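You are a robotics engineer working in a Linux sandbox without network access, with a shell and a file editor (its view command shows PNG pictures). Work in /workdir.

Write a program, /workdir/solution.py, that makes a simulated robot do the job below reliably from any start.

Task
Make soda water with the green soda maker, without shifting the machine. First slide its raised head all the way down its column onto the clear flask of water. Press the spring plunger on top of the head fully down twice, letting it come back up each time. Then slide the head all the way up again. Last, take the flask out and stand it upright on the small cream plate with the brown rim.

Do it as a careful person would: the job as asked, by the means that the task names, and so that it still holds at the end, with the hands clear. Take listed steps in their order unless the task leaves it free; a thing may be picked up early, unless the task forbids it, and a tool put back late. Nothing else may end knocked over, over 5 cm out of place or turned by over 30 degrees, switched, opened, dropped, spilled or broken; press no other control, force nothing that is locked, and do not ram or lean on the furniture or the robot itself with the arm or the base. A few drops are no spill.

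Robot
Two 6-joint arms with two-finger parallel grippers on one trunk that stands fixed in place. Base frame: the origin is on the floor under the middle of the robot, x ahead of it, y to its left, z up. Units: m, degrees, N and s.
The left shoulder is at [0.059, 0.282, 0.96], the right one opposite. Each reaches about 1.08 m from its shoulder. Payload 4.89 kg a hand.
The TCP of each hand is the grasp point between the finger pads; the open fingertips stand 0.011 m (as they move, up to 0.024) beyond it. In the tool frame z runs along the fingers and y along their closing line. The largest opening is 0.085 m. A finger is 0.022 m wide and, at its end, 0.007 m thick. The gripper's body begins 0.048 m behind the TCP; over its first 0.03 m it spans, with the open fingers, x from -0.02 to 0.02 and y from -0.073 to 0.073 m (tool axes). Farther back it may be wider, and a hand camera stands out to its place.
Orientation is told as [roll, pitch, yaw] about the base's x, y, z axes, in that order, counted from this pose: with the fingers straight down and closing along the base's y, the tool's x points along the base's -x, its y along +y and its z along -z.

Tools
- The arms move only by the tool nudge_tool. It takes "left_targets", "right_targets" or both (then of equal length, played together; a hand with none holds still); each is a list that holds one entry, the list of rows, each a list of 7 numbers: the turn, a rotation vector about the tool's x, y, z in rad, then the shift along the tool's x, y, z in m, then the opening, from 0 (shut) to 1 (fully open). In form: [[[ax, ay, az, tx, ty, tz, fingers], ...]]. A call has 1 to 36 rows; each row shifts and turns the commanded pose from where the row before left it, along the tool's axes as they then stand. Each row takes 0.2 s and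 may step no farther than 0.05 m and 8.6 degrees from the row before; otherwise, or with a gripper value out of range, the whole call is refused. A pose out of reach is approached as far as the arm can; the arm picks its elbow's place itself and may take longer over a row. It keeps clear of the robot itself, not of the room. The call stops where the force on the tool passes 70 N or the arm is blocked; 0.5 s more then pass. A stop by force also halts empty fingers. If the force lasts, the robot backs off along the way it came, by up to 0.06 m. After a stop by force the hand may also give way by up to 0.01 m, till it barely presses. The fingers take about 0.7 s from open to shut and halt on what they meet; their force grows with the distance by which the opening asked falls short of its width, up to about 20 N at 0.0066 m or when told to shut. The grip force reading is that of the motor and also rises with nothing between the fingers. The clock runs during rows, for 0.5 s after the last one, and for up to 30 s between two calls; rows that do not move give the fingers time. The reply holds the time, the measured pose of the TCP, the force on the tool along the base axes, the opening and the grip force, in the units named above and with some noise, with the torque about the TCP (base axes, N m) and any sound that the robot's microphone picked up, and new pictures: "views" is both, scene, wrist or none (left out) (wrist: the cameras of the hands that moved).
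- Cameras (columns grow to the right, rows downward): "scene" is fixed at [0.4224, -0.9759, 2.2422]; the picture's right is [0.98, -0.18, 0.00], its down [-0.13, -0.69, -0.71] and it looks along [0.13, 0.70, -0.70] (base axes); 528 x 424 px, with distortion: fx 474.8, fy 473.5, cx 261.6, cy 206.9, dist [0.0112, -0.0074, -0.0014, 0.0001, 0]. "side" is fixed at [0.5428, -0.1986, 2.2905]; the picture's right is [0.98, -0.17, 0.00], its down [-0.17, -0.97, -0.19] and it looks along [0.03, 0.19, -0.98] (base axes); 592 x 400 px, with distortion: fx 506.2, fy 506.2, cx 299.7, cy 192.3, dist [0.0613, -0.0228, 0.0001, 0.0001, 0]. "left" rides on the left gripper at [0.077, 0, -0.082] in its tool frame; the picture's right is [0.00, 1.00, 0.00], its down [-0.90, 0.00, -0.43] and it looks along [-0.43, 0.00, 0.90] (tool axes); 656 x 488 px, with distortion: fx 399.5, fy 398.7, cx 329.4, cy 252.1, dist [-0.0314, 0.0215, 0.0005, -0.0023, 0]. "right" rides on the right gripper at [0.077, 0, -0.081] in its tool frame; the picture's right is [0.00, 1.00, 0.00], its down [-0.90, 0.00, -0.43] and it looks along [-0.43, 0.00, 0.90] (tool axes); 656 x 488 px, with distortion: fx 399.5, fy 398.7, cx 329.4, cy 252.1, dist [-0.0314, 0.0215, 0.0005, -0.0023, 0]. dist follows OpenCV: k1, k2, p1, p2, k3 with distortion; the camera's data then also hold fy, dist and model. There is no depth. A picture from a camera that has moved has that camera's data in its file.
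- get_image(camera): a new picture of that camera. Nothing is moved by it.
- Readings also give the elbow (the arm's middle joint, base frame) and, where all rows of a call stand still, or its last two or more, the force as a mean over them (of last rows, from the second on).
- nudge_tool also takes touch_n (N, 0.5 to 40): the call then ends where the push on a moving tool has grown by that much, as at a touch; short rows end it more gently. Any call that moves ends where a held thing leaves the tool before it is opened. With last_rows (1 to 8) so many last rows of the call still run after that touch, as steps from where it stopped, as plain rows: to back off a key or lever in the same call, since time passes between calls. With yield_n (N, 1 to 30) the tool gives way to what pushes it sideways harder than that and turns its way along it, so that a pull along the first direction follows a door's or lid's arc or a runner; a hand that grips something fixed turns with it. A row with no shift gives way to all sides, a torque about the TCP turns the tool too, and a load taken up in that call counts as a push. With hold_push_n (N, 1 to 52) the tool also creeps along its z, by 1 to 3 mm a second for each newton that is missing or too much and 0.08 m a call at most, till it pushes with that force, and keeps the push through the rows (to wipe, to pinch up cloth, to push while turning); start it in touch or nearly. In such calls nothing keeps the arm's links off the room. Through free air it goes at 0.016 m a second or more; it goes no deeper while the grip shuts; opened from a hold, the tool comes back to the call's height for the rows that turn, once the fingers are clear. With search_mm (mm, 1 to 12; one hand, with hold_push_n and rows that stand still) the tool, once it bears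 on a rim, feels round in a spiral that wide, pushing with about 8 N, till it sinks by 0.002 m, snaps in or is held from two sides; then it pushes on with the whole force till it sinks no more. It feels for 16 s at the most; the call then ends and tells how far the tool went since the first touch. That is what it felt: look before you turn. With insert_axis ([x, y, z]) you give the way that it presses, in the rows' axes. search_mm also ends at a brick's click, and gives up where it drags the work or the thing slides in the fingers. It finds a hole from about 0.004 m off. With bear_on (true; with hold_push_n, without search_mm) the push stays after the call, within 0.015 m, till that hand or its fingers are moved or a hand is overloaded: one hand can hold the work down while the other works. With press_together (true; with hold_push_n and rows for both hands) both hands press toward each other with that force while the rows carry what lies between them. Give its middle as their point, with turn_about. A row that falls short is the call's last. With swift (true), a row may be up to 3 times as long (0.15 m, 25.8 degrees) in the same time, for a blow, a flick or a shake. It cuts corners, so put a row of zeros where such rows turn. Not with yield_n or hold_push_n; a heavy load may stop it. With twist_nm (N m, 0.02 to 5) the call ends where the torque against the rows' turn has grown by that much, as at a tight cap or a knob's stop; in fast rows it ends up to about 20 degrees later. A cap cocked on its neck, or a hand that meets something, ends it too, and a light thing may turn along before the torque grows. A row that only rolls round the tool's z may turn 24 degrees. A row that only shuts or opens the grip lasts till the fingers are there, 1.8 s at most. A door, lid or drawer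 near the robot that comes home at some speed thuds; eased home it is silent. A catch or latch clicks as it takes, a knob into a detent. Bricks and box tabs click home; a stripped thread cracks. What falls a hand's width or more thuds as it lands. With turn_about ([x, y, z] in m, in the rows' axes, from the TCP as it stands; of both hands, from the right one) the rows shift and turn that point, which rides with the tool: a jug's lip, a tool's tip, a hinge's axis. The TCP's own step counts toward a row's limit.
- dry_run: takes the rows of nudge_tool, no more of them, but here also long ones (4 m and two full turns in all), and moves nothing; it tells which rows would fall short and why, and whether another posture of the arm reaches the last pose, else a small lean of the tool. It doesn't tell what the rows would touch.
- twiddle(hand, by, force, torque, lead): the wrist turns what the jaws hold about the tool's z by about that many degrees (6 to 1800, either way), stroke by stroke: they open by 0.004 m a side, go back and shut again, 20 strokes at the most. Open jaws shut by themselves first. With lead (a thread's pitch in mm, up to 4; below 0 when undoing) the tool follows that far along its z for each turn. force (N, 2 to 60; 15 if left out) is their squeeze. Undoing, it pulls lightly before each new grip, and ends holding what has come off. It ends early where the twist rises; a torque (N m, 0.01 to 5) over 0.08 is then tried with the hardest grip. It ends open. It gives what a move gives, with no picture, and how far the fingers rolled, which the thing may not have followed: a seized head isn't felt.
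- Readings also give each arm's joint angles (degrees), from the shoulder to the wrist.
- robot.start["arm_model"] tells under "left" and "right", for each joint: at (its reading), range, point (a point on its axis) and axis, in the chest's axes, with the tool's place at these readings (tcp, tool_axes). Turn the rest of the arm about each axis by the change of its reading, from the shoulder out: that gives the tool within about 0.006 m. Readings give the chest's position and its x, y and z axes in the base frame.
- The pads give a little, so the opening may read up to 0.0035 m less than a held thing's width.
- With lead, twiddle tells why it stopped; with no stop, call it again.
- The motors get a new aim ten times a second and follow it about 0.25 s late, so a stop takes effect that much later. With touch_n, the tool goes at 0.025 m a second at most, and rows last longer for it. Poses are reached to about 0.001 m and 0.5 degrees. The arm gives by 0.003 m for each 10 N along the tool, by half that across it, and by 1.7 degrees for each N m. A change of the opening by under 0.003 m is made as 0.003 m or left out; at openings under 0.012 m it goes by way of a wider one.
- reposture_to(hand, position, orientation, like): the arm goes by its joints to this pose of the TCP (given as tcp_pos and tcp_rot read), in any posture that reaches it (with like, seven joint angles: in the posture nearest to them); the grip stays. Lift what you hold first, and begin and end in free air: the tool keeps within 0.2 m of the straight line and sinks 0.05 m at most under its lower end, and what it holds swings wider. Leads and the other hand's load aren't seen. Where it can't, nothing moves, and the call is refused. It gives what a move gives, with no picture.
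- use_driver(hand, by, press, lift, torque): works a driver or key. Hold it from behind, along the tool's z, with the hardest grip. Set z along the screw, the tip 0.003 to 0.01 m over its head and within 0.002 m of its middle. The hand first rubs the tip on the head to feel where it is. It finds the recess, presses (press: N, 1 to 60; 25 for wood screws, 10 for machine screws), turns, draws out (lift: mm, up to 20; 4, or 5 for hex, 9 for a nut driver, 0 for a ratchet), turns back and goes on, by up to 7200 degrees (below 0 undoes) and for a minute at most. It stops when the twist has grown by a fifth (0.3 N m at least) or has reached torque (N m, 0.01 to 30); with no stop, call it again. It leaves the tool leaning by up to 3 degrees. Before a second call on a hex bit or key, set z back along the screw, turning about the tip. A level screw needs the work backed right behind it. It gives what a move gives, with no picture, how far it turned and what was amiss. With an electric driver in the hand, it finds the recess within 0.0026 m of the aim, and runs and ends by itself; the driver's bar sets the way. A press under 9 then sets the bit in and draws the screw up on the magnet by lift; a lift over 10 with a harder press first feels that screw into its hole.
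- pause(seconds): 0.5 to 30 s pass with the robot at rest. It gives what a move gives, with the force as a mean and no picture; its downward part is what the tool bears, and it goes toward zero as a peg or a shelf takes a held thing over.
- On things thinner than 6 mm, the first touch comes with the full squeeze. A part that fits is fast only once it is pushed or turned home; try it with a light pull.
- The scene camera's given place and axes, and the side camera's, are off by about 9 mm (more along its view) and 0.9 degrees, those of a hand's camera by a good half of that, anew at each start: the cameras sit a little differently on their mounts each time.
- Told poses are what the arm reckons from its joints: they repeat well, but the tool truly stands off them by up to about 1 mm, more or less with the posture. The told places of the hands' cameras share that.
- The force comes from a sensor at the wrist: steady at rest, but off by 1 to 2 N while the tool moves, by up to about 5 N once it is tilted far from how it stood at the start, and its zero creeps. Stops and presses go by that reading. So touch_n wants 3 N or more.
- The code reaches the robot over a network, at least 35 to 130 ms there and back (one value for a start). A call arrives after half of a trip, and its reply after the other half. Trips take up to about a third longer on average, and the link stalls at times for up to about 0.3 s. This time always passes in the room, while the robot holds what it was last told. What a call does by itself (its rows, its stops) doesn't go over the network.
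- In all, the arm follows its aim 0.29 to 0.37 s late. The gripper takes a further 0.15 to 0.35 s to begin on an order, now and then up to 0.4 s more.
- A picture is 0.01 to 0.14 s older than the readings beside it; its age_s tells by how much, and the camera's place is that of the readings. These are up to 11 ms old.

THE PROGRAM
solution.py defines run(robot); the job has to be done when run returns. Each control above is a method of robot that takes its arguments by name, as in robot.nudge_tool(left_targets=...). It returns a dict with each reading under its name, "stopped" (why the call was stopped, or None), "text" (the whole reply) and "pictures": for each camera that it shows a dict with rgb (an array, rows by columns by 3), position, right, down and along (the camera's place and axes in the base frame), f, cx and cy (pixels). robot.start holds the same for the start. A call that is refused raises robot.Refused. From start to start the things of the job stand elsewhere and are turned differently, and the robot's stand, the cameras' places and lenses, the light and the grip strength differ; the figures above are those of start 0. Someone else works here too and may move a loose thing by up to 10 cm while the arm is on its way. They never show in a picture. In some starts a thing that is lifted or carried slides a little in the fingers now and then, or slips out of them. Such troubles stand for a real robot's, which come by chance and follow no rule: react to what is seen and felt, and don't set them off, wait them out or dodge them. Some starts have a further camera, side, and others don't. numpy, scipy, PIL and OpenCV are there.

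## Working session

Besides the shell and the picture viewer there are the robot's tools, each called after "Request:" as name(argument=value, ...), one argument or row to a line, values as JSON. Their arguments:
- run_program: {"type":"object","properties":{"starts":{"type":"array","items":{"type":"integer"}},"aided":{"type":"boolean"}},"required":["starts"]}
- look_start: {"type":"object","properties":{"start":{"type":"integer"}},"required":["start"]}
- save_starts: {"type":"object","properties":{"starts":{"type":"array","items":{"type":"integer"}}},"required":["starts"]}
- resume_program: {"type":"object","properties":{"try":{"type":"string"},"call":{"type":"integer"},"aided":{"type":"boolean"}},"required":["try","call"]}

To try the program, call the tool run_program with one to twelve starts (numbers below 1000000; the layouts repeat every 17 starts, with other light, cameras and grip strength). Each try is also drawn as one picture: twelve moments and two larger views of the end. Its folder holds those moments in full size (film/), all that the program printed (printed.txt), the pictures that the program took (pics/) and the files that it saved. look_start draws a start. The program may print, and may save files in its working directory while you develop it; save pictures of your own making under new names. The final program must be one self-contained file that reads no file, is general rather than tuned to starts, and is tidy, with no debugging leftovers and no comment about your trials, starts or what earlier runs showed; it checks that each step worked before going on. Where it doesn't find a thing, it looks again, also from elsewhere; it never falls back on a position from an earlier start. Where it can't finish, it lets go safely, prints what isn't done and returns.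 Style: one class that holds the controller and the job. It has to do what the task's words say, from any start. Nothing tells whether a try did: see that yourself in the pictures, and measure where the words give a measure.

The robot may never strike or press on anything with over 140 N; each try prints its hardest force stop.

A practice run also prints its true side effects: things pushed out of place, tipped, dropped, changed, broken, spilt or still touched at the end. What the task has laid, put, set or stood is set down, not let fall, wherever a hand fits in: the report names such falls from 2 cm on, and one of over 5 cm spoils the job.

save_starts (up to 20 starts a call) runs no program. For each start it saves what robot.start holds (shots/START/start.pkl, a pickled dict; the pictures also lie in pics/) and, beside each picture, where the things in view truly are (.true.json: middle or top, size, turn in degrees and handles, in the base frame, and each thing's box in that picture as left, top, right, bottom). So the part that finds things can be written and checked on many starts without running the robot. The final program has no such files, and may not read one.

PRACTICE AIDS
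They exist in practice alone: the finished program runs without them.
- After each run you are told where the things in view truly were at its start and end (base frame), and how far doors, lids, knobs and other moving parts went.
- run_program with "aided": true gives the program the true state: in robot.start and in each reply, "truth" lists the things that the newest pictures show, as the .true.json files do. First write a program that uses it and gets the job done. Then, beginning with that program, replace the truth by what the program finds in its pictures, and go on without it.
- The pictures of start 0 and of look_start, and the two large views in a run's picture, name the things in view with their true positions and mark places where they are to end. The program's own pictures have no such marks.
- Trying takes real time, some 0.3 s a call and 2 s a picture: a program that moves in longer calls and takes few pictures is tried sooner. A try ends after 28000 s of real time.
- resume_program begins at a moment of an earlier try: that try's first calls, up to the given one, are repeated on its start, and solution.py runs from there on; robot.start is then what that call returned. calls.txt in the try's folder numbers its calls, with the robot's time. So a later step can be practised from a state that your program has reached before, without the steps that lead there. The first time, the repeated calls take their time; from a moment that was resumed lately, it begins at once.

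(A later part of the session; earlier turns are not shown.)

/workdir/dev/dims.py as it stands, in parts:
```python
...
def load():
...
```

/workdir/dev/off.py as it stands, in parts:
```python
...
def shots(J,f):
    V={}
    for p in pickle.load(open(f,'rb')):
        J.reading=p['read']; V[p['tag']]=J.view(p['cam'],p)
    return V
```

```bash
cd /workdir && cat dev/dbg.py dev/off.py dev/show.py && ls runs && ls runs/007_start8 && cat runs/007_start8/log.txt
```

```text
# ---- debugging wrapper (development only)
import pickle as _pk, time as _tm, traceback as _tb
class _Rob:
    def __init__(s, r, L): s.r=r; s.L=L; s.start=r.start; s.Refused=r.Refused; s.truth={}; s.note(r.start); s.last=r.start; s.shots=[]; s.tag='start'; s.n=0
    def note(s, d):
        t=d.get('truth')
        if t:
            for x in (t if isinstance(t,list) else t['things']): s.truth[x['name']]=x
    def __getattr__(s, name):
        f=getattr(s.r,name)
        def g(**kw):
            d=f(**kw); s.note(d)
            if name=='get_image':
                p=dict(d['pictures'][kw['camera']]); p.update(tag='%d %s'%(len(s.shots),s.tag),cam=kw['camera'],read={k:v for k,v in s.last.items() if k not in('pictures','text','arm_model','truth')},truth=dict(s.truth)); s.shots.append(p)
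                if s.truth: s.L('      truth',[(k[-5:],v['centre'],v.get('now',v.get('tilt'))) for k,v in s.truth.items() if k in('soda flask','side plate','soda maker head')])
            elif 'clock' in d:
                s.last=d; s.n+=1; h='left' if ('left_targets' in kw or kw.get('hand')=='left') else 'right'
                s.L('    #%d'%s.n,h[0],'t=%.1f'%d['clock'],d[h+'_tcp_pos'],'F',d[h+'_ft_force'],'w',d[h+'_width'],(d['stopped'] or '')[:150],*[l for l in d['text'].split('\n') if 'heard' in l])
            return d
        return g
_run=run
def run(robot):
    out=open('log.txt','w',buffering=1); np.set_printoptions(precision=4,suppress=True,linewidth=200)
    def L(*a): print(*a,file=out)
    R=_Rob(robot,L)
    def wrap(name):
        f=getattr(SodaJob,name)
        def g(self,*a,**k):
            big=name not in('find_plate','find_flask','machine_in_place','scan_for_machine','fit_machine','calibrate','still_held')
            if big: L('>',name,[x for x in a if isinstance(x,(int,float))]); old=R.tag; R.tag=name
            t=_tm.process_time(); r=f(self,*a,**k)
            if big: R.tag=old
            else:
                extra={'calibrate':lambda:(self.mount[:3]*1000,np.degrees(self.mount[3:])),'fit_machine':lambda:(self.origin,self.heading,self.lift),'scan_for_machine':lambda:(self.origin,self.heading)}.get(name,lambda:'')()
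                L('  =',name,a[0]['camera'] if a and isinstance(a[0],dict) else '',r,'score',np.round(self.score,3) if np.isscalar(getattr(self,'score','')) and hasattr(self,'score') else getattr(self,'score',''),extra,'%.1fs'%(_tm.process_time()-t))
            return r
        setattr(SodaJob,name,g)
    if not hasattr(SodaJob,'_w'):
        SodaJob._w=1
        for n in 'find_plate find_flask machine_in_place scan_for_machine fit_machine calibrate still_held first_look survey_machine survey_plate watch_plate survey_flask slide_head run_to_stop press_plunger take_flask carry set_down let_go'.split():
            if hasattr(SodaJob,n): wrap(n)
    try: _run(R)
    except Exception: L(_tb.format_exc()); print(_tb.format_exc()[-300:])
    finally: _pk.dump(R.shots,open('shots.pkl','wb'))
import pickle,numpy as np,time,types,sys,importlib
sys.path.insert(0,'/workdir/dev')
from sol import *
from dims import truth
np.set_printoptions(precision=1,suppress=True,linewidth=200)
def job(i):
    s=pickle.load(open(f'/workdir/shots/{i}/start.pkl','rb'))
    J=SodaJob(types.SimpleNamespace(start=s)); V={c:J.view(c,p) for c,p in s['pictures'].items()}
    return J,V
def shots(J,f):
    V={}
    for p in pickle.load(open(f,'rb')):
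        J.reading=p['read']; V[p['tag']]=J.view(p['cam'],p)
    return V
import sys,pickle,numpy as np,cv2
from PIL import Image
def sheet(ims,cols,name,scale=1.0):
    h=max(i.shape[0] for i in ims); w=max(i.shape[1] for i in ims)
    ims=[cv2.copyMakeBorder(i,0,h-i.shape[0],0,w-i.shape[1],cv2.BORDER_CONSTANT) for i in ims]
    while len(ims)%cols: ims.append(np.zeros((h,w,3),np.uint8))
    im=np.vstack([np.hstack(ims[k:k+cols]) for k in range(0,len(ims),cols)])
    if scale!=1: im=cv2.resize(im,None,fx=scale,fy=scale,interpolation=cv2.INTER_AREA if scale<1 else cv2.INTER_CUBIC)
    Image.fromarray(im).save(name)
if __name__=='__main__':
    sh=pickle.load(open(sys.argv[1],'rb')); cols=int(sys.argv[2]) if len(sys.argv)>2 else 3
    sc=float(sys.argv[3]) if len(sys.argv)>3 else 1
    if len(sys.argv)>4: sh=[p for p in sh if p['tag'] in sys.argv[4].split(',')]
    ims=[]
    for p in sh:
        im=p['rgb'].copy(); cv2.putText(im,p['tag'],(5,25),0,0.8,(255,255,0),2); ims.append(im)
    sheet(ims,cols,'/workdir/dev/v.png',sc)
002_start0
003_start0
004_start1
005_start2
005_start3
005_start4
005_start5
005_start6
005_start7
007_start8
calls.txt
film
film.png
log.txt
pics
printed.txt
shots.pkl
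solution.py
> first_look []
  = scan_for_machine  True score 1.131 (array([0.7125, 0.0125, 0.9125]), 0.0) 0.1s
  = find_plate scene None score 0.052  0.2s
  = find_plate right [ 0.744  -0.2295  0.9125] score 0.458  0.2s
  = find_plate left None score 0.062  0.2s
  = find_plate side [ 0.753  -0.234   0.9125] score 0.278  0.2s
    #1 l t=4.7 [0.5025, 0.2721, 1.292] F [-0.1, 0.6, 0.5] w 0.0851 
    #2 r t=8.6 [0.42, -0.0498, 1.3001] F [0.8, 1.8, 1.7] w 0.0851 
> survey_machine []
    #3 r t=10.3 [0.483, -0.1488, 1.2821] F [1.6, 1.4, 1.7] w 0.0851 
      truth [(' head', [0.762, 0.01, 1.336], 0.1584), ('flask', [0.718, 0.01, 1.023], 0), ('plate', [0.744, -0.23, 0.922], 0)]
    #4 r t=12.6 [0.462, 0.0123, 1.2321] F [3.2, 0.3, 0.7] w 0.0851 
      truth [(' head', [0.762, 0.01, 1.336], 0.1584), ('flask', [0.718, 0.01, 1.023], 0), ('plate', [0.744, -0.23, 0.922], 0)]
    #5 r t=17.2 [0.4921, 0.0123, 1.2821] F [2.8, 0.3, 0.2] w 0.0851 
      truth [(' head', [0.762, 0.01, 1.336], 0.1584), ('flask', [0.718, 0.01, 1.023], 0), ('plate', [0.744, -0.23, 0.922], 0)]
  = calibrate  True score 0.278 (array([-4.9895,  6.1119, 24.9284]), array([-0.5084, -0.9368, -3.7702])) 0.6s
  = scan_for_machine  True score 0.795 (array([0.7545, 0.0125, 0.8945]), 0.0) 0.1s
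  = fit_machine  None score 0.795 (array([0.7448, 0.0094, 0.8841]), np.float64(6.382729350739803), np.float64(0.17872149284872788)) 0.1s
  = machine_in_place right False score (np.int64(102), np.float64(0.0784313725490196), np.float64(0.2350230414746544))  0.0s
    #6 r t=22.4 [0.4572, -0.1324, 1.2549] F [2.1, 1.3, 0.7] w 0.0851 
      truth [(' head', [0.762, 0.01, 1.336], 0.1584), ('flask', [0.718, 0.01, 1.023], 0), ('plate', [0.744, -0.23, 0.922], 0)]
    #7 r t=24.4 [0.4564, -0.0232, 1.2043] F [2.5, -0.3, 1.0] w 0.0851 
      truth [(' head', [0.762, 0.01, 1.336], 0.1584), ('flask', [0.718, 0.01, 1.023], 0), ('plate', [0.744, -0.23, 0.922], 0)]
    #8 r t=28.9 [0.526, -0.0149, 1.2538] F [2.2, -0.2, 0.9] w 0.0851 
      truth [(' head', [0.762, 0.01, 1.336], 0.1584), ('flask', [0.718, 0.01, 1.023], 0), ('plate', [0.744, -0.23, 0.922], 0)]
  = calibrate  True score (np.int64(102), np.float64(0.0784313725490196), np.float64(0.2350230414746544)) (array([-0.069 , -1.0242, -8.4209]), array([ 0.279 , -0.2011,  0.1035])) 1.1s
  = scan_for_machine  True score 0.793 (array([0.7328, 0.0094, 0.8901]), -3.617270649260197) 0.1s
  = fit_machine  None score 0.793 (array([0.7229, 0.0097, 0.9102]), np.float64(-0.22094823975246056), np.float64(0.15945592192290778)) 0.1s
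  = machine_in_place right True score (np.int64(100), np.float64(0.68), np.float64(0.6383928571428571))  0.0s
  = machine_in_place right False score (np.int64(41), np.float64(0.2682926829268293), np.float64(0.6416666666666667))  0.0s
    #9 r t=34.7 [0.5097, -0.2017, 1.2804] F [1.7, 2.9, 1.2] w 0.0851 
      truth [(' head', [0.762, 0.01, 1.336], 0.1584), ('flask', [0.718, 0.01, 1.023], 0), ('plate', [0.744, -0.23, 0.922], 0)]
    #10 r t=37.4 [0.4518, 0.0103, 1.2301] F [2.8, -0.1, 1.0] w 0.0851 
      truth [(' head', [0.762, 0.01, 1.336], 0.1584), ('flask', [0.718, 0.01, 1.023], 0), ('plate', [0.744, -0.23, 0.922], 0)]
    #11 r t=42.0 [0.5024, 0.0105, 1.2802] F [2.2, -0.1, 1.1] w 0.0851 
      truth [(' head', [0.762, 0.01, 1.336], 0.1584), ('flask', [0.718, 0.01, 1.023], 0), ('plate', [0.744, -0.23, 0.922], 0)]
  = calibrate  True score (np.int64(41), np.float64(0.2682926829268293), np.float64(0.6416666666666667)) (array([-0.255 , -0.9792, -8.6214]), array([ 0.284 , -0.1911,  0.0981])) 1.7s
  = scan_for_machine  True score 0.976 (array([0.7289, 0.0097, 0.9162]), 4.7790517602475395) 0.1s
  = fit_machine  None score 0.976 (array([0.7213, 0.0083, 0.9105]), np.float64(0.31962964353070067), np.float64(0.1586874037745178)) 0.1s
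  = machine_in_place right True score (np.int64(111), np.float64(0.8108108108108109), np.float64(0.5506607929515418))  0.0s
  = machine_in_place right True score (np.int64(55), np.float64(0.8909090909090909), np.float64(0.6329113924050633))  0.0s
  = find_flask  [0.7198 0.0093 0.9285] score 0.755  0.3s
> slide_head [-1]
    #12 r t=45.2 [0.5491, 0.0067, 1.323] F [2.1, 0.1, 0.5] w 0.0425 
      truth [(' head', [0.762, 0.01, 1.336], 0.1584), ('flask', [0.718, 0.01, 1.023], 0), ('plate', [0.744, -0.23, 0.922], 0)]
  = machine_in_place right True score (np.int64(113), np.float64(0.5221238938053098), np.float64(0.7757009345794392))  0.0s
    #13 r t=50.5 [0.6491, 0.008, 1.322] F [2.1, 0.3, 0.9] w 0.0425 
    #14 r t=52.6 [0.6491, 0.008, 1.3219] F [2.1, 0.2, 0.4] w 0.0089 
> run_to_stop [-1, 0.0]
    #15 r t=54.3 [0.649, 0.0081, 1.3173] F [2.9, 0.3, 3.1] w 0.0089 
    #16 r t=61.5 [0.6489, 0.0078, 1.1677] F [3.8, 3.5, 3.7] w 0.0089 
    #17 r t=63.2 [0.6489, 0.0078, 1.1675] F [4.8, 3.8, 3.1] w 0.0089 
    #18 r t=64.9 [0.649, 0.0081, 1.1663] F [3.5, 3.4, 3.9] w 0.0089 
    #19 r t=66.6 [0.6488, 0.008, 1.1657] F [4.0, 2.9, 3.6] w 0.0089 
    #20 r t=68.3 [0.6489, 0.008, 1.1645] F [3.7, 3.2, 3.5] w 0.0089 
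    #21 r t=70.0 [0.6489, 0.008, 1.1642] F [3.9, 2.9, 4.6] w 0.0089 
    #22 r t=71.7 [0.6489, 0.008, 1.1642] F [4.1, 3.1, 7.0] w 0.0089 
    #23 r t=73.4 [0.6489, 0.008, 1.1642] F [4.1, 3.0, 9.1] w 0.0089 
    #24 r t=74.5 [0.6489, 0.008, 1.1642] F [6.1, 2.0, 5.0] w 0.0089 
    #25 r t=77.2 [0.6489, 0.008, 1.1642] F [2.6, 0.0, 1.6] w 0.0429 
    #26 r t=79.5 [0.5488, 0.0069, 1.1636] F [2.9, 0.1, 0.9] w 0.0429 
      truth [(' head', [0.762, 0.01, 1.177], -0.0), ('flask', [0.718, 0.01, 1.023], 0), ('plate', [0.744, -0.23, 0.922], 0)]
  = machine_in_place right True score (np.int64(113), np.float64(0.49557522123893805), np.float64(0.38047138047138046))  0.0s
> press_plunger []
    #27 r t=84.1 [0.5756, 0.0076, 1.2973] F [1.7, -0.4, 0.4] w 0.0 
      truth [(' head', [0.762, 0.01, 1.177], -0.0), ('flask', [0.718, 0.01, 1.023], 0), ('plate', [0.744, -0.23, 0.922], 0)]
  = machine_in_place right True score (np.int64(108), np.float64(0.9907407407407407), np.float64(0.009009009009009009))  0.0s
    #28 r t=86.4 [0.7093, 0.007, 1.2771] F [1.9, -0.5, 0.7] w 0.0 
    #29 r t=88.5 [0.7089, 0.0075, 1.2627] F [2.0, -0.6, 0.7] w 0.0 
    #30 r t=90.2 [0.7085, 0.0066, 1.2592] F [2.1, 0.1, 1.0] w 0.0 
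    #31 r t=91.9 [0.7086, 0.0067, 1.2578] F [2.2, 0.0, 4.6] w 0.0 
    #32 r t=93.6 [0.7085, 0.0067, 1.255] F [3.1, 0.5, 6.0] w 0.0 
    #33 r t=95.3 [0.7084, 0.0067, 1.2528] F [3.0, -0.2, 7.5] w 0.0 
    #34 r t=97.0 [0.7084, 0.0066, 1.2505] F [3.6, 0.7, 9.0] w 0.0  heard: click
    #35 r t=98.7 [0.7085, 0.0068, 1.2482] F [4.5, 0.3, 9.8] w 0.0 
    #36 r t=100.4 [0.7084, 0.0068, 1.2461] F [4.5, 0.3, 10.9] w 0.0 
    #37 r t=102.1 [0.7082, 0.0068, 1.2453] F [5.1, 0.7, 16.9] w 0.0 
    #38 r t=104.4 [0.7085, 0.0067, 1.2544] F [3.6, 0.2, 5.1] w 0.0 
    #39 r t=106.3 [0.7091, 0.0066, 1.2689] F [1.8, -0.2, 0.3] w 0.0 
> press_plunger []
    #40 r t=108.2 [0.7092, 0.0067, 1.2623] F [2.1, 0.1, 0.5] w 0.0 
    #41 r t=109.9 [0.7093, 0.0068, 1.2592] F [2.3, -0.4, 1.3] w 0.0 
    #42 r t=111.6 [0.709, 0.0066, 1.2579] F [3.2, 0.1, 4.5] w 0.0 
    #43 r t=113.3 [0.7091, 0.0066, 1.2559] F [3.7, 0.1, 4.9] w 0.0 
    #44 r t=115.0 [0.7088, 0.0067, 1.2532] F [3.5, 0.2, 7.1] w 0.0 
    #45 r t=116.7 [0.7089, 0.0067, 1.2506] F [2.8, -1.6, 8.5] w 0.0  heard: click
    #46 r t=118.4 [0.7088, 0.0068, 1.249] F [4.3, 0.7, 9.4] w 0.0 
    #47 r t=120.1 [0.7091, 0.0067, 1.2468] F [3.2, -1.7, 11.1] w 0.0 
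    #48 r t=121.8 [0.7087, 0.0068, 1.2454] F [4.0, -1.0, 14.7] w 0.0 
    #49 r t=123.5 [0.7085, 0.0067, 1.2452] F [4.5, -1.4, 21.0] w 0.0 
    #50 r t=126.0 [0.7088, 0.0068, 1.2554] F [2.9, -1.5, 4.8] w 0.0 
    #51 r t=127.9 [0.7095, 0.0074, 1.2695] F [2.2, -0.3, 0.3] w 0.0 
    #52 r t=131.0 [0.5491, 0.0063, 1.2708] F [2.5, 0.2, 0.1] w 0.0 
> slide_head [1]
    #53 r t=135.5 [0.5429, 0.006, 1.1645] F [2.8, 0.0, 1.1] w 0.0433 
      truth [(' head', [0.762, 0.01, 1.177], -0.0), ('flask', [0.718, 0.01, 1.023], 0), ('plate', [0.744, -0.23, 0.922], 0)]
  = machine_in_place right True score (np.int64(110), np.float64(0.5272727272727272), np.float64(0.3898305084745763))  0.0s
    #54 r t=140.8 [0.6429, 0.0065, 1.1641] F [1.5, 0.0, 0.2] w 0.0433 
    #55 r t=143.1 [0.6429, 0.0066, 1.1644] F [2.4, 0.0, 2.4] w 0.0089 
> run_to_stop [1, 0.16]
    #56 r t=144.8 [0.6428, 0.0066, 1.1676] F [1.8, 0.4, -8.7] w 0.0089 
    #57 r t=152.0 [0.6436, 0.0067, 1.3196] F [1.0, -0.3, -8.5] w 0.0089 
    #58 r t=153.7 [0.6436, 0.0067, 1.3197] F [0.9, 0.4, -8.7] w 0.0089 
    #59 r t=155.4 [0.6441, 0.0068, 1.3204] F [1.2, 0.4, -8.4] w 0.0089 
    #60 r t=157.1 [0.6438, 0.0066, 1.3221] F [1.1, 0.6, -8.5] w 0.0089 
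    #61 r t=158.8 [0.6437, 0.0066, 1.3225] F [1.1, 0.5, -8.9] w 0.0089 
    #62 r t=160.5 [0.6441, 0.0067, 1.324] F [0.8, 0.7, -8.3] w 0.0089 
    #63 r t=162.2 [0.6439, 0.0067, 1.3244] F [0.6, 0.0, -8.5] w 0.0089 
    #64 r t=163.8 [0.644, 0.0067, 1.3254] F [1.7, 0.1, -9.3] w 0.0089 
    #65 r t=165.5 [0.6448, 0.0066, 1.3258] F [3.5, 0.5, -12.6] w 0.0089 
    #66 r t=166.7 [0.6421, 0.0056, 1.3244] F [7.1, 0.4, -12.6] w 0.0089 
    #67 r t=169.8 [0.6417, 0.0056, 1.3245] F [2.2, 0.5, 0.6] w 0.0429 
    #68 r t=172.1 [0.5401, 0.0053, 1.3266] F [2.6, -0.1, 0.6] w 0.0429 
      truth [(' head', [0.761, 0.01, 1.337], 0.16), ('flask', [0.717, 0.01, 1.023], 0), ('plate', [0.744, -0.23, 0.922], 0)]
  = machine_in_place right True score (np.int64(109), np.float64(0.6238532110091743), np.float64(0.7663551401869159))  0.0s
> survey_plate []
    #69 r t=176.7 [0.5181, -0.2325, 1.182] F [2.4, 0.1, 0.6] w 0.0429 
      truth [(' head', [0.761, 0.01, 1.337], 0.16), ('flask', [0.717, 0.01, 1.023], 0), ('plate', [0.744, -0.23, 0.922], 0)]
  = find_plate right [ 0.7453 -0.2307  0.9105] score 0.55  0.2s
      truth [(' head', [0.761, 0.01, 1.337], 0.16), ('flask', [0.717, 0.01, 1.023], 0), ('plate', [0.744, -0.23, 0.922], 0)]
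  = find_plate left [ 0.7483 -0.2262  0.9105] score 0.128  0.2s
> take_flask []
> survey_flask []
    #70 r t=179.3 [0.5142, -0.086, 1.1296] F [1.8, 0.2, 1.5] w 0.0847 
      truth [(' head', [0.761, 0.01, 1.337], 0.16), ('flask', [0.717, 0.01, 1.023], 0), ('plate', [0.744, -0.23, 0.922], 0)]
    #71 r t=181.3 [0.4929, 0.007, 1.13] F [2.4, -0.4, 1.0] w 0.0847 
      truth [(' head', [0.761, 0.01, 1.337], 0.16), ('flask', [0.717, 0.01, 1.023], 0), ('plate', [0.744, -0.23, 0.922], 0)]
  = find_flask  [0.7183 0.0088 0.9285] score 0.72  0.3s
    #72 r t=184.3 [0.6074, 0.0063, 1.0411] F [2.3, 0.1, 0.9] w 0.0847 
      truth [(' head', [0.761, 0.01, 1.337], 0.16), ('flask', [0.717, 0.01, 1.023], 0), ('plate', [0.744, -0.23, 0.922], 0)]
  = find_flask  [0.7193 0.0078 0.9285] score 0.582  0.1s
  = find_flask  [0.7178 0.0088 0.9285] score 0.666  0.1s
    #73 r t=188.0 [0.7065, 0.0066, 1.04] F [2.3, 0.0, 0.4] w 0.0847 
      truth [(' head', [0.761, 0.01, 1.337], 0.16), ('flask', [0.717, 0.01, 1.023], 0), ('plate', [0.744, -0.23, 0.922], 0)]
  = find_flask  [0.7198 0.0078 0.9285] score 0.348  0.1s
    #74 r t=190.5 [0.7064, 0.0067, 1.0401] F [2.9, 0.1, 0.6] w 0.074 
> carry []
    #75 r t=191.5 [0.7055, 0.0069, 1.04] F [1.8, 0.2, 0.7] w 0.074 stopped in row 2 (right hand): the force on the tool changed by as much as was asked; the commanded pose now lies on the row's line, as far along as t
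      truth [(' head', [0.761, 0.01, 1.337], 0.1599), ('flask', [0.717, 0.007, 1.023], 0), ('plate', [0.744, -0.23, 0.922], 0)]
  = still_held  True score (np.float64(0.5058818053733773), array([ 0.009, -0.002]))  0.1s
    #76 r t=192.8 [0.7055, 0.0068, 1.0422] F [2.1, 0.4, -3.1] w 0.074 stopped in row 2 (right hand): the force on the tool changed by as much as was asked; the commanded pose now lies on the row's line, as far along as t
      truth [(' head', [0.761, 0.01, 1.337], 0.1599), ('flask', [0.717, 0.007, 1.025], 0), ('plate', [0.744, -0.23, 0.922], 0)]
  = still_held  True score (np.float64(0.48663310955480993), array([0.01, 0.  ]))  0.1s
    #77 r t=194.2 [0.7061, 0.0068, 1.0519] F [2.4, -0.2, -4.1] w 0.074 
      truth [(' head', [0.761, 0.01, 1.337], 0.1599), ('flask', [0.717, 0.007, 1.035], 0), ('plate', [0.744, -0.23, 0.922], 0)]
  = still_held  True score (np.float64(0.48388691860282484), array([0.009, 0.   ]))  0.1s
> carry []
    #78 r t=197.8 [0.707, -0.0516, 1.0519] F [2.6, 0.8, -3.8] w 0.074 
      truth [(' head', [0.761, 0.01, 1.337], 0.1599), ('flask', [0.718, -0.052, 1.035], 0), ('plate', [0.744, -0.23, 0.922], 0)]
  = still_held  True score (np.float64(0.4831007600223327), array([0.008, 0.001]))  0.1s
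> watch_plate []
      truth [(' head', [0.761, 0.01, 1.337], 0.1599), ('flask', [0.718, -0.052, 1.035], 0), ('plate', [0.744, -0.23, 0.922], 0)]
  = find_plate left None score 0.031  0.2s
    #79 l t=199.6 [0.5112, 0.2684, 1.3401] F [0.1, 0.1, 0.1] w 0.0851 
      truth [(' head', [0.761, 0.01, 1.337], 0.1599), ('flask', [0.718, -0.052, 1.035], 0), ('plate', [0.744, -0.23, 0.922], 0)]
  = find_plate left None score 0.053  0.2s
    #80 l t=201.2 [0.5114, 0.2686, 1.3896] F [-0.1, -0.1, 0.0] w 0.0851 
      truth [(' head', [0.761, 0.01, 1.337], 0.1599), ('flask', [0.718, -0.052, 1.035], 0), ('plate', [0.744, -0.23, 0.922], 0)]
  = find_plate left None score 0.043  0.2s
Traceback (most recent call last):
  File "solution.py", line 722, in run
    try: _run(R)
         ~~~~^^^
  File "solution.py", line 679, in run
    SodaJob(robot).run()
    ~~~~~~~~~~~~~~~~~~^^
  File "solution.py", line 675, in run
    self.serve_flask()
    ~~~~~~~~~~~~~~~~^^
  File "solution.py", line 649, in serve_flask
    placed = self.bring_to_plate()
  File "solution.py", line 637, in bring_to_plate
    goal = self.watch_plate()
  File "solution.py", line 711, in g
    t=_tm.process_time(); r=f(self,*a,**k)
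                            ~^^^^^^^^^^^^^
  File "solution.py", line 478, in watch_plate
    raise RuntimeError("the plate was lost from view")
RuntimeError: the plate was lost from view
```

```bash
cd /workdir && sed -n 280,395p dev/sol.py
```

```text
        the edges' pixels and whether an edge was found within `reach` pixels."""
        column = ring(COLUMN_RADIUS, np.radians(np.arange(0.0, 360.0, 7.5))) + [COLUMN_X, 0.0, 0.0]
        parts = [rounded_box(HEAD_LOW, HEAD_HIGH, 0.014) + self.lift * UP,
                 np.vstack([column + BASE_HIGH[2] * UP, column + COLUMN_HEIGHT * UP]),
                 rounded_box(BASE_LOW, BASE_HIGH, 0.005)]
        points, normals, on_head = [], [], []
        for part in parts:
            pixels, _ = self.project(view, self.at_machine(part))
            start = cv2.convexHull(pixels.astype(np.float32), returnPoints=False).ravel()
            end = np.roll(start, -1)
            sides = pixels[end] - pixels[start]
            length = np.linalg.norm(sides, axis=1) + 1e-9
            where = np.interp(np.arange(0.0, length.sum(), 4.0), np.r_[0.0, np.cumsum(length)], np.arange(len(start) + 1))
            side, share = np.minimum(where.astype(int), len(start) - 1), (where % 1)[:, None]
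            points.append(part[start[side]] * (1 - share) + part[end[side]] * share)
            normals.append((sides[:, ::-1] * [1.0, -1.0] / length[:, None])[side])
            on_head.append(np.full(len(side), part is parts[0]))
        points, normals, on_head = map(np.concatenate, (points, normals, on_head))
        pixels, seen = self.project(view, self.at_machine(points))
        points, normals, on_head, pixels = points[seen], normals[seen], on_head[seen], pixels[seen]
        if not seen.any():
            return points, on_head, normals, pixels, on_head
        offsets = np.arange(-reach, reach + 0.1, 0.25)
        line = pixels[:, None] + offsets[:, None] * normals[:, None]
        out = normals[:, None]
        tint, green = view["colour"][..., 1] - view["colour"][..., 0], self.greenness(view)
        fall = sample(tint, line - out) - sample(tint, line + out)
        fall *= (sample(green, line - 3 * out) > 0.5) & (sample(green, line + 3 * out) < 0.5)
        fall *= sample(view["free"], line + 3 * out) > 0.99
        best = fall.argmax(1)
        found = (fall.max(1) > 5) & (best > 0) & (best < len(offsets) - 1)
        return points, on_head, normals, line[np.arange(len(best)), best], found

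    def fit_machine(self, views):
        """Refine the machine's pose and the head's height on the outlines."""
        def misses(pose):
            origin, rotation = pose[:3], turn("z", np.degrees(pose[3]))
            errors = [(pose - before) / 0.02]
            for view, (points, on_head, normals, edges, found) in zip(views, outlines):
                local = points + np.outer(on_head, (pose[4] - before[4]) * UP)
                if found.any():
                    errors.append(((self.project(view, origin + local @ rotation.T)[0] - edges) * normals).sum(1)[found])
            return np.concatenate(errors)

        for reach in (16, 10, 6, 3):
            before = np.r_[self.origin, np.radians(self.heading), self.lift]
            outlines = [self.machine_edges(view, reach) for view in views]
            pose = least_squares(misses, before, loss="cauchy", f_scale=reach / 4, x_scale=0.005, ftol=1e-3).x
            self.origin, self.heading, self.lift = pose[:3], np.degrees(pose[3]), pose[4]

    def machine_in_place(self, view):
        """Whether the picture shows the head where it is believed to be."""
        _, on_head, _, _, found = self.machine_edges(view, 4)
        self.score = (on_head.sum(), found[on_head].mean() if on_head.any() else 0, found[~on_head].mean() if (~on_head).any() else 0)
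        return on_head.sum() >= 30 and found[on_head].mean() > 0.45

    # ------------------------------------------------------------------ finding plate and flask

    def find_plate(self, view):
        """The middle of the plate, on the counter: a thin brown ring round a pale disc. None if unseen."""
        cell = 0.0015
        cells = self.origin + grid(np.arange(-0.3, 0.4, cell), np.arange(-0.65, 0.65, cell), [RIM_HEIGHT])[:, :, 0]
        pixels, seen = self.project(view, cells)
        red, green, blue = (sample(channel, pixels) for channel in cv2.split(view["colour"]))
        brown = ramp((red - blue) / (red + blue + 20), 0.0, 0.4)
        radius = np.linalg.norm(cell * grid(np.arange(-70, 71), np.arange(-70, 71)), axis=-1)

        def around(values, middle, width):
            band = np.exp(-0.5 * ((radius - middle) / width) ** 2).astype(np.float32)
            share = cv2.filter2D(seen.astype(np.float32), -1, band / band.sum(), borderType=cv2.BORDER_CONSTANT)
            total = cv2.filter2D(values * seen, -1, band / band.sum(), borderType=cv2.BORDER_CONSTANT)
            return total / np.maximum(share, 0.45)

        flanks = np.maximum(around(brown, RIM_RADIUS - 0.009, 0.0015), around(brown, RIM_RADIUS + 0.009, 0.0015))
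        paler = around(green, RIM_RADIUS - 0.012, 0.003) - around(green, RIM_RADIUS, 0.0015)
        scores = (around(brown, RIM_RADIUS, 0.0015) - flanks) * ramp(paler, 0.0, 20.0)
        best = np.unravel_index(scores.argmax(), scores.shape)
        self.score = scores[best]
        self.scores = scores
        return cells[best] - RIM_HEIGHT * UP if scores[best] > 0.12 else None

    def ground(self, points):
        """The points dropped onto what lies below them: machine base, plate or counter."""
        local = ((points - self.origin) @ turn("z", self.heading))[..., :2]
        height = BASE_HIGH[2] * np.all((local > BASE_LOW[:2]) & (local < BASE_HIGH[:2]), axis=-1)
        if self.plate is not None:
            height = height + PLATE_WELL * (np.linalg.norm((points - self.plate)[..., :2], axis=-1) < PLATE_RADIUS)
        return points + (self.origin[2] + height - points[..., 2])[..., None] * UP

    def flask_match(self, view, feet, blur):
        """For each foot position, how well the picture's edges run along an upright flask's outline."""
        image = cv2.GaussianBlur(view["colour"], (0, 0), 0.6)
        dx, dy = cv2.Scharr(image, -1, 1, 0) / 32, cv2.Scharr(image, -1, 0, 1) / 32
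        xx, yy, xy = ((a * b).sum(-1) for a, b in ((dx, dx), (dy, dy), (dx, dy)))
        cos2, sin2 = (cv2.GaussianBlur(v / (xx + yy + 20.0), (0, 0), blur) for v in (xx - yy, 2 * xy))
        away = self.camera_pose(view)[0] - feet
        bearing = np.arctan2(away[:, 1], away[:, 0])[:, None]
        spread = np.arccos(np.minimum(FLASK_RADIUS / np.linalg.norm(away[:, :2], axis=1), 1.0))[:, None]
        heights, arc = np.linspace(0.01, FLASK_HEIGHT - 0.005, 24), np.linspace(-0.9, 0.9, 12)
        pieces = [(ring(FLASK_RADIUS, bearing + sign * spread) + heights[:, None] * UP, UP) for sign in (-1, 1)]
        for angles, height in ((bearing + spread * arc, 0.0),
                               (bearing + np.hstack([spread * arc, np.pi + (np.pi - spread) * arc]), FLASK_HEIGHT)):
            pieces.append((ring(FLASK_RADIUS, angles) + height * UP, ring(1.0, angles + np.pi / 2)))
        total, count = 0.0, 0.0
        for points, tangent in pieces:
            pixels, seen = self.project(view, feet[:, None] + points)
            step = self.project(view, feet[:, None] + points + 0.001 * tangent)[0] - pixels
            angle = 2 * np.arctan2(step[..., 1], step[..., 0])
            total += (-seen.astype(float) * (sample(cos2, pixels) * np.cos(angle) + sample(sin2, pixels) * np.sin(angle))).sum(1)
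            count += seen.sum(1)
        return total / np.maximum(count, 50)

    def find_flask(self, views, near, reach):
        """The foot of the upright flask within `reach` of a point; None if it is not seen there."""
        for span, cell, blur in ((reach, 0.003, 1.5), (0.005, 0.0005, 0.5)):
            steps = np.arange(-span, span + cell / 2, cell)
```

```bash
cd /workdir && python dev/show.py runs/007_start8/shots.pkl 6 0.5 && ls runs/007_start8/film
```

```text
00_0s.png
01_22s.png
02_35s.png
03_62s.png
04_72s.png
05_90s.png
06_100s.png
07_120s.png
08_135s.png
09_160s.png
10_179s.png
11_201s.png
```

View /workdir/dev/v.png

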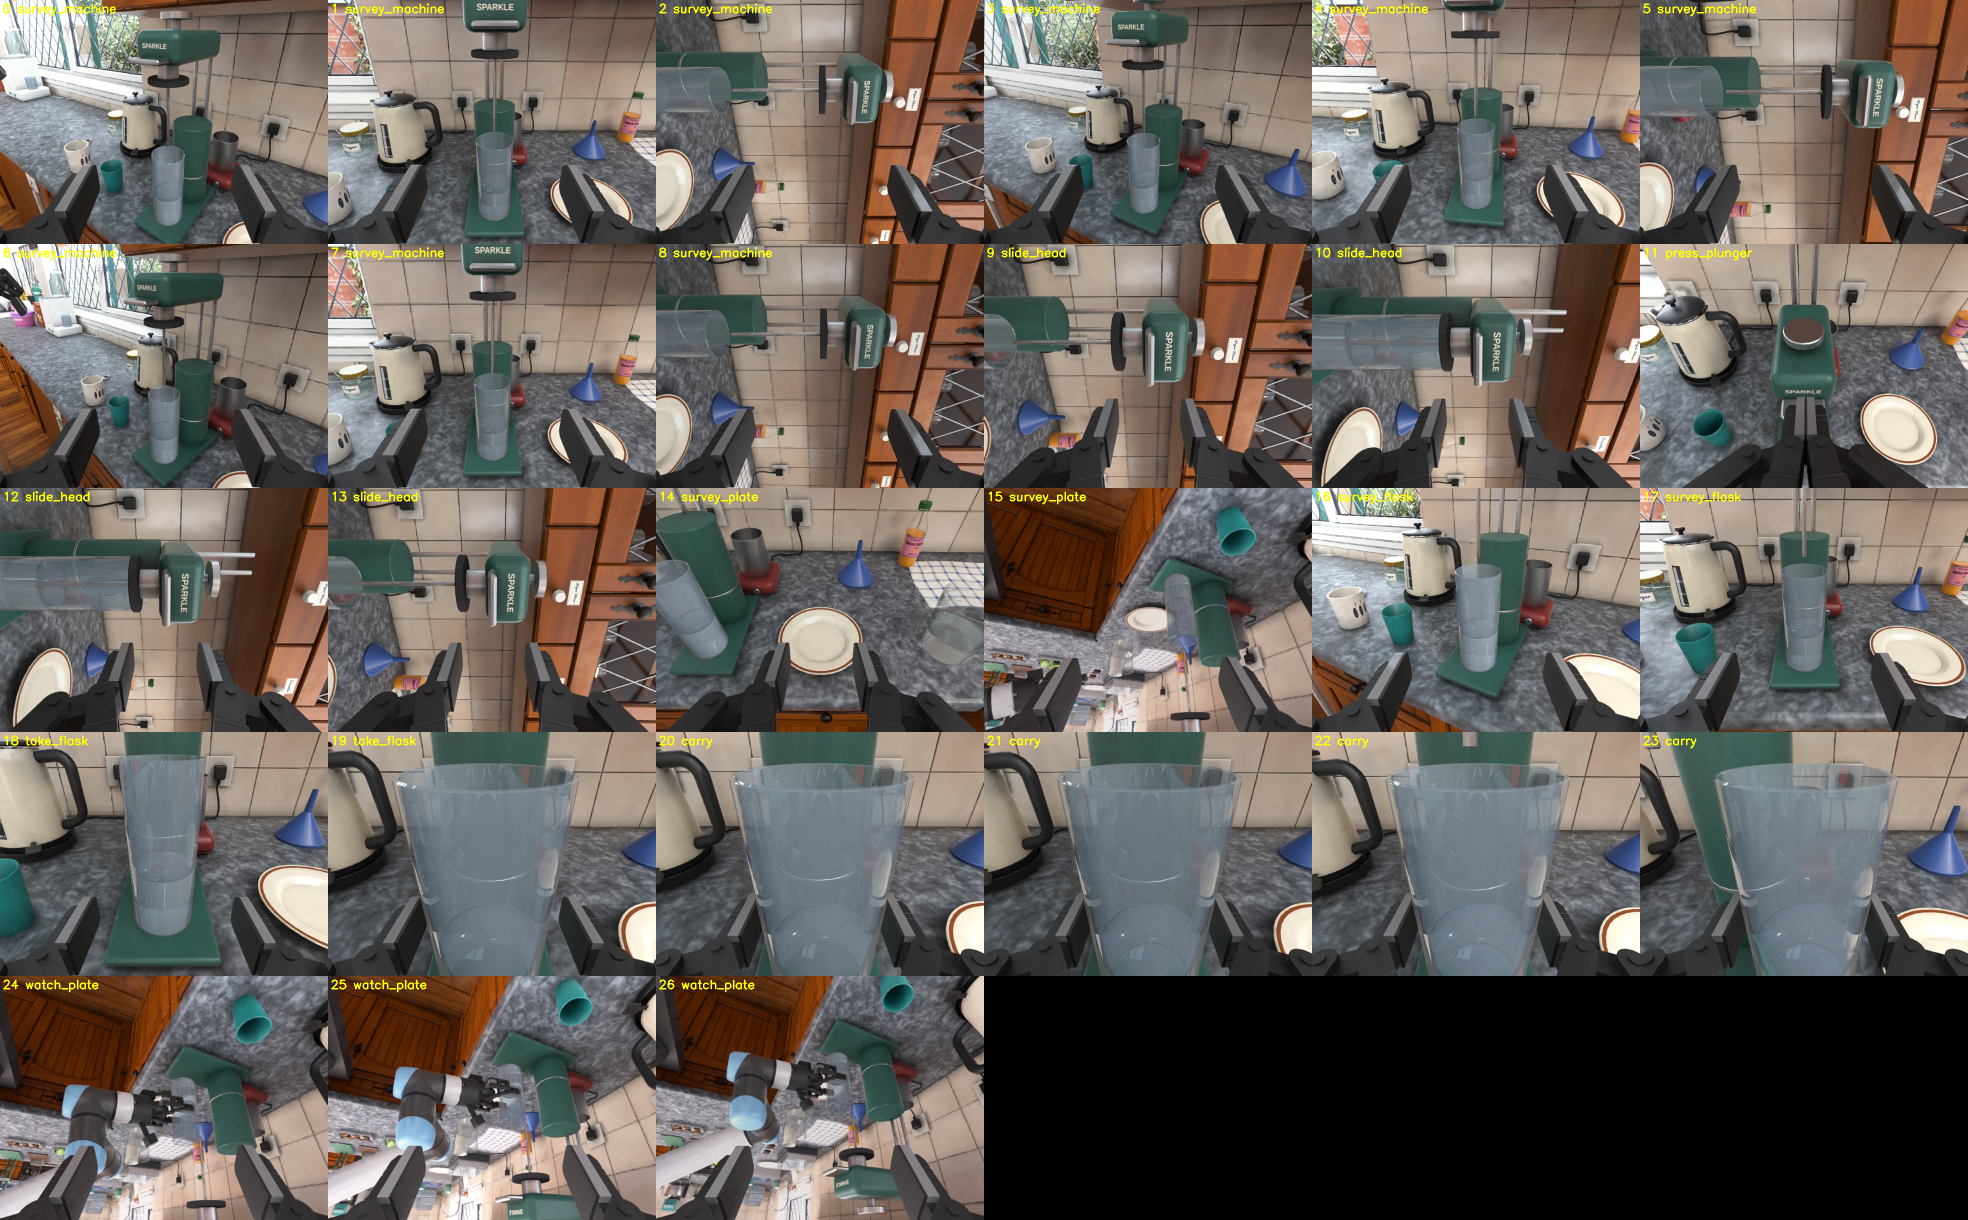

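```bash
cd /workdir && head -c 2500 runs/007_start8/calls.txt; echo; sed -n 36,46p runs/007_start8/calls.txt | cut -c1-600
```

```text
1 4.7 s nudge_tool
2 8.6 s reposture_to
3 10.3 s nudge_tool
4 10.3 s get_image
5 12.6 s nudge_tool
6 12.7 s get_image
7 17.2 s nudge_tool
8 17.3 s get_image
9 22.4 s nudge_tool
10 22.4 s get_image
11 24.4 s nudge_tool
12 24.4 s get_image
13 28.9 s nudge_tool
14 29.0 s get_image
15 34.7 s nudge_tool
16 34.7 s get_image
17 37.4 s nudge_tool
18 37.5 s get_image
19 42.0 s nudge_tool
20 42.0 s get_image
21 45.2 s nudge_tool
22 45.3 s get_image
23 50.5 s nudge_tool
24 52.6 s nudge_tool
25 54.3 s nudge_tool
26 61.5 s nudge_tool
27 63.2 s nudge_tool
28 64.9 s nudge_tool
29 66.6 s nudge_tool
30 68.3 s nudge_tool
31 70.0 s nudge_tool
32 71.7 s nudge_tool
33 73.4 s nudge_tool
34 74.5 s nudge_tool
35 77.2 s nudge_tool
36 79.5 s nudge_tool
37 79.5 s get_image
38 84.1 s nudge_tool
39 84.1 s get_image
40 86.4 s nudge_tool
41 88.5 s nudge_tool
42 90.2 s nudge_tool
43 91.9 s nudge_tool
44 93.6 s nudge_tool
45 95.3 s nudge_tool
46 97.0 s nudge_tool
47 98.7 s nudge_tool
48 100.4 s nudge_tool
49 102.1 s nudge_tool
50 104.4 s nudge_tool
51 106.3 s nudge_tool
52 108.2 s nudge_tool
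53 109.9 s nudge_tool
54 111.6 s nudge_tool
55 113.3 s nudge_tool
56 115.0 s nudge_tool
57 116.7 s nudge_tool
58 118.4 s nudge_tool
59 120.1 s nudge_tool
60 121.8 s nudge_tool
61 123.5 s nudge_tool
62 126.0 s nudge_tool
63 127.9 s nudge_tool
64 131.0 s nudge_tool
65 135.5 s nudge_tool
66 135.5 s get_image
67 140.8 s nudge_tool
68 143.1 s nudge_tool
69 144.8 s nudge_tool
70 152.0 s nudge_tool
71 153.7 s nudge_tool
72 155.4 s nudge_tool
73 157.1 s nudge_tool
74 158.8 s nudge_tool
75 160.5 s nudge_tool
76 162.2 s nudge_tool
77 163.8 s nudge_tool
78 165.5 s nudge_tool
79 166.7 s nudge_tool
80 169.8 s nudge_tool
81 172.1 s nudge_tool
82 172.2 s get_image
83 176.7 s nudge_tool
84 176.7 s get_image
85 177.0 s get_image
86 179.3 s nudge_tool
87 179.4 s get_image
88 181.3 s nudge_tool
89 181.3 s get_image
90 184.3 s nudge_tool
91 184.3 s get_image
92 188.0 s nudge_tool
93 188.1 s get_image
94 190.5 s nudge_tool
95 191.5 s nudge_tool
96 191.6 s get_image
97 192.8 s nudge_tool
98 193.0 s get_image
99 194.2 s nudge_tool
100 194.2 s get_image
101 197.8 s nudge_tool
102 197.9 s get_image
103 198.0 s get_image
104 199.6 s nudge_tool
105 199.6 s get_image
106 201.2 s nudge_tool
107 201.3 s get_image

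36 79.5 s nudge_tool
37 79.5 s get_image
38 84.1 s nudge_tool
39 84.1 s get_image
40 86.4 s nudge_tool
41 88.5 s nudge_tool
42 90.2 s nudge_tool
43 91.9 s nudge_tool
44 93.6 s nudge_tool
45 95.3 s nudge_tool
46 97.0 s nudge_tool
```

```bash
cd /workdir && cat dev/kin.py; cat dev/dims.py | head -40; python - <<'E'
import pickle
sh=pickle.load(open('runs/007_start8/shots.pkl','rb'))
for p in sh[9:15]:
    r=p['read']; print(p['tag'],r['right_tcp_pos'],r['right_tcp_rot'],r['right_joint angles'])
print(sh[0]['read'].keys())
E
```

```text
import pickle, numpy as np
from scipy.spatial.transform import Rotation as Rot
from scipy.optimize import least_squares
S=pickle.load(open('/workdir/shots/0/start.pkl','rb'))
R0=np.diag([-1.,1,-1]); CH=np.array([0,0,0.96])
def fk(hand,q,pts=False):
    m=S['arm_model'][hand]; R=np.eye(3); t=np.zeros(3); P=[]
    for i in range(7):
        p=np.array(m['point'][i]); a=np.array(m['axis'][i])
        P.append(R@p+t+CH)
        if not a.any(): continue
        Ri=Rot.from_rotvec(a/np.linalg.norm(a)*np.radians(q[i]-m['at'][i])).as_matrix()
        t=R@(p-Ri@p)+t; R=R@Ri
    pos=R@np.array(m['tcp'])+t+CH; Rt=R@np.array(m['tool_axes']).T
    return (pos,Rt,np.array(P)) if pts else (pos,Rt)
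def tool(yaw,dip,roll):
    """fingers point along yaw, dip degrees below level; roll 0: camera below, 180: camera above"""
    return Rot.from_euler('z',yaw,degrees=True).as_matrix()@Rot.from_euler('y',dip-90,degrees=True).as_matrix()@R0@Rot.from_euler('z',roll,degrees=True).as_matrix()
def ik(hand,pos,R,q0):
    idx=[0,1,3,4,5,6]
    def f(x):
        q=np.zeros(7); q[idx]=x; p,Rt=fk(hand,q)
        return np.r_[p-pos,0.3*Rot.from_matrix(Rt@R.T).as_rotvec()]
    r=least_squares(f,np.array(q0,float)[idx],x_scale=50)
    q=np.zeros(7); q[idx]=r.x
    return q,np.linalg.norm(r.fun)
def allik(hand,pos,R,n=30):
    rg=np.array(S['arm_model'][hand]['range']); rng=np.random.default_rng(0); out=[]
    for k in range(n):
        q,e=ik(hand,pos,R,rng.uniform(rg[:,0],rg[:,1]))
        q=(q-rg[:,0])%360+rg[:,0]; q[2]=0
        if e<1e-4 and (q<=rg[:,1]+1e-6).all() and not any(abs(q-o).max()<1 for o in out): out.append(q)
    return out
if __name__=='__main__':
    np.set_printoptions(precision=2,suppress=True,linewidth=200)
    for name,p,R in [('tab hi',(0.66,0,1.322),tool(0,0,90)),('tab hi-',(0.66,0,1.322),tool(0,0,-90)),('tab lo',(0.61,-0.04,1.164),tool(0,0,90)),
        ('plunge cam below',(0.743,0,1.24),tool(0,50,0)),('plunge above',(0.743,0,1.24),tool(0,50,180)),
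        ('flask below',(0.718,0,1.05),tool(0,20,0)),('flask above',(0.718,0,1.05),tool(0,15,180)),
        ('plate below',(0.72,-0.3,1.05),tool(0,20,0)),('plate above',(0.72,-0.3,1.05),tool(0,15,180)),('plate above near',(0.60,-0.3,1.05),tool(0,15,180))]:
        print(name)
        for q in allik('right',np.array(p),R):
            P=fk('right',q,True)[2]; print('  ',q,'elbow',P[3],'w1',P[4],'w2',P[5])
import pickle,numpy as np,cv2,json,glob,os
from scipy.optimize import least_squares
from scipy.ndimage import map_coordinates, gaussian_filter
from ba import calib,fix
from ov import proj
from show import sheet
np.set_printoptions(precision=4,suppress=True,linewidth=200)
def truth(i):
    th={}
    for f in glob.glob(f'/workdir/shots/{i}/pics/*.true.json'):
        for t in json.load(open(f))['things']: th[t['name']]=np.array(t['centre'])
    return th
def load():
    if os.path.exists('cal.pkl'): return pickle.load(open('cal.pkl','rb'))
    D={}
    for i,r in [(0,'002_start0'),(1,'004_start1')]+[(k,f'005_start{k}') for k in range(2,8)]:
        sh=[p for p in pickle.load(open(f'../runs/{r}/shots.pkl','rb')) if p['cam']=='right']
        s=pickle.load(open(f'../shots/{i}/start.pkl','rb'))['pictures']['right']; s['tag']='s'
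        sh=[s]+[p for p in sh if i==0 or p['tag'] in('a','b','pl0','top','c','d','k')]
        e=calib([p for p in sh if p['tag']!='top']); D[i]={p['tag']:fix(p,e) for p in sh}
    pickle.dump(D,open('cal.pkl','wb')); return D
SPH=np.array([[np.cos(a)*np.cos(b),np.sin(a)*np.cos(b),np.sin(b)] for a in np.radians(np.arange(7.5,360,15)) for b in np.radians(np.arange(-82.5,90,15))])
def rbox(u0,u1,v,z0,z1,r):
    return np.array([(u0+u1)/2,0,(z0+z1)/2])+np.sign(SPH)*(np.array([(u1-u0)/2,v,(z1-z0)/2])-r)+r*SPH
A=np.linspace(0,2*np.pi,72,endpoint=False)
def cyl(u,r,z0,z1): return np.vstack([np.c_[u+r*np.cos(A),r*np.sin(A),0*A+z] for z in (z0,z1)])
def outline(p,V,step=4):
    uv=proj(p,V); h=cv2.convexHull(uv.astype(np.float32),returnPoints=False).ravel(); h2=np.roll(h,-1)
    L=np.linalg.norm(uv[h2]-uv[h],axis=1); c=np.r_[0,np.cumsum(L)]; s=np.arange(0,c[-1],step); k=np.searchsorted(c,s,'right')-1
    t=(s-c[k])/L[k]; d=(uv[h2]-uv[h])[k]/L[k,None]
    return h[k],h2[k],t[:,None],np.c_[d[:,1],-d[:,0]]
def fit(model,x,obs,feat,thr,reaches=(6,4,3,2)):
    for reach in reaches:
        M=[]
        for p,O,F,extra in obs:
            for n,V in enumerate(model(x,extra)):
                if abs(proj(p,V+O)-300).max()>700 or ((V+O-p['position'])@p['along']).min()<0.03: continue
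                i,j,t,N=outline(p,V+O); uv=proj(p,V[i]*(1-t)+V[j]*t+O); o=np.arange(-reach-1,reach+1.01,0.25)
                q=uv[:,None]+o[None,:,None]*N[:,None]; f=map_coordinates(F[n%len(F)],[q[...,1],q[...,0]],order=1,cval=np.nan)
                g=f[:,:-8]-f[:,8:]; ok=np.isfinite(g).all(1); g=np.nan_to_num(g); b=g.argmax(1); ok&=(g.max(1)>thr)&(b>0)&(b<g.shape[1]-1)
9 slide_head [0.5491, 0.0067, 1.323] [89.8, -0.1, -89.8] [44.1, 11.6, 0.0, 71.4, -7.3, -133.9, -89.9]
10 slide_head [0.5488, 0.0069, 1.1636] [90.1, -0.1, -89.7] [44.1, 13.2, 0.0, 93.1, 16.5, -133.8, -90.2]
11 press_plunger [0.5756, 0.0076, 1.2973] [0.8, 64.8, -179.2] [40.3, 26.9, 0.0, 41.2, -53.7, -125.9, 19.6]
12 slide_head [0.5429, 0.006, 1.1645] [89.6, -0.1, -89.8] [44.6, 12.8, 0.0, 93.2, 15.5, -134.4, -89.7]
13 slide_head [0.5401, 0.0053, 1.3266] [89.5, -0.1, -89.6] [44.7, 10.8, 0.0, 71.7, -8.2, -134.3, -89.6]
14 survey_plate [0.5181, -0.2325, 1.182] [0.8, 69.5, -178.9] [12.1, -12.3, 0.0, 104.5, -18.7, -101.2, 3.9]
dict_keys(['stopped', 'clock', 'left_tcp_pos', 'left_tcp_rot', 'left_ft_force', 'left_moment', 'left_width', 'left_grasp_force', 'left_joint angles', 'left_elbow', 'right_tcp_pos', 'right_tcp_rot', 'right_ft_force', 'right_moment', 'right_width', 'right_grasp_force', 'right_joint angles', 'right_elbow', "right joints allow a turn about the tool's z of", 'chest position', 'chest axes'])
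```

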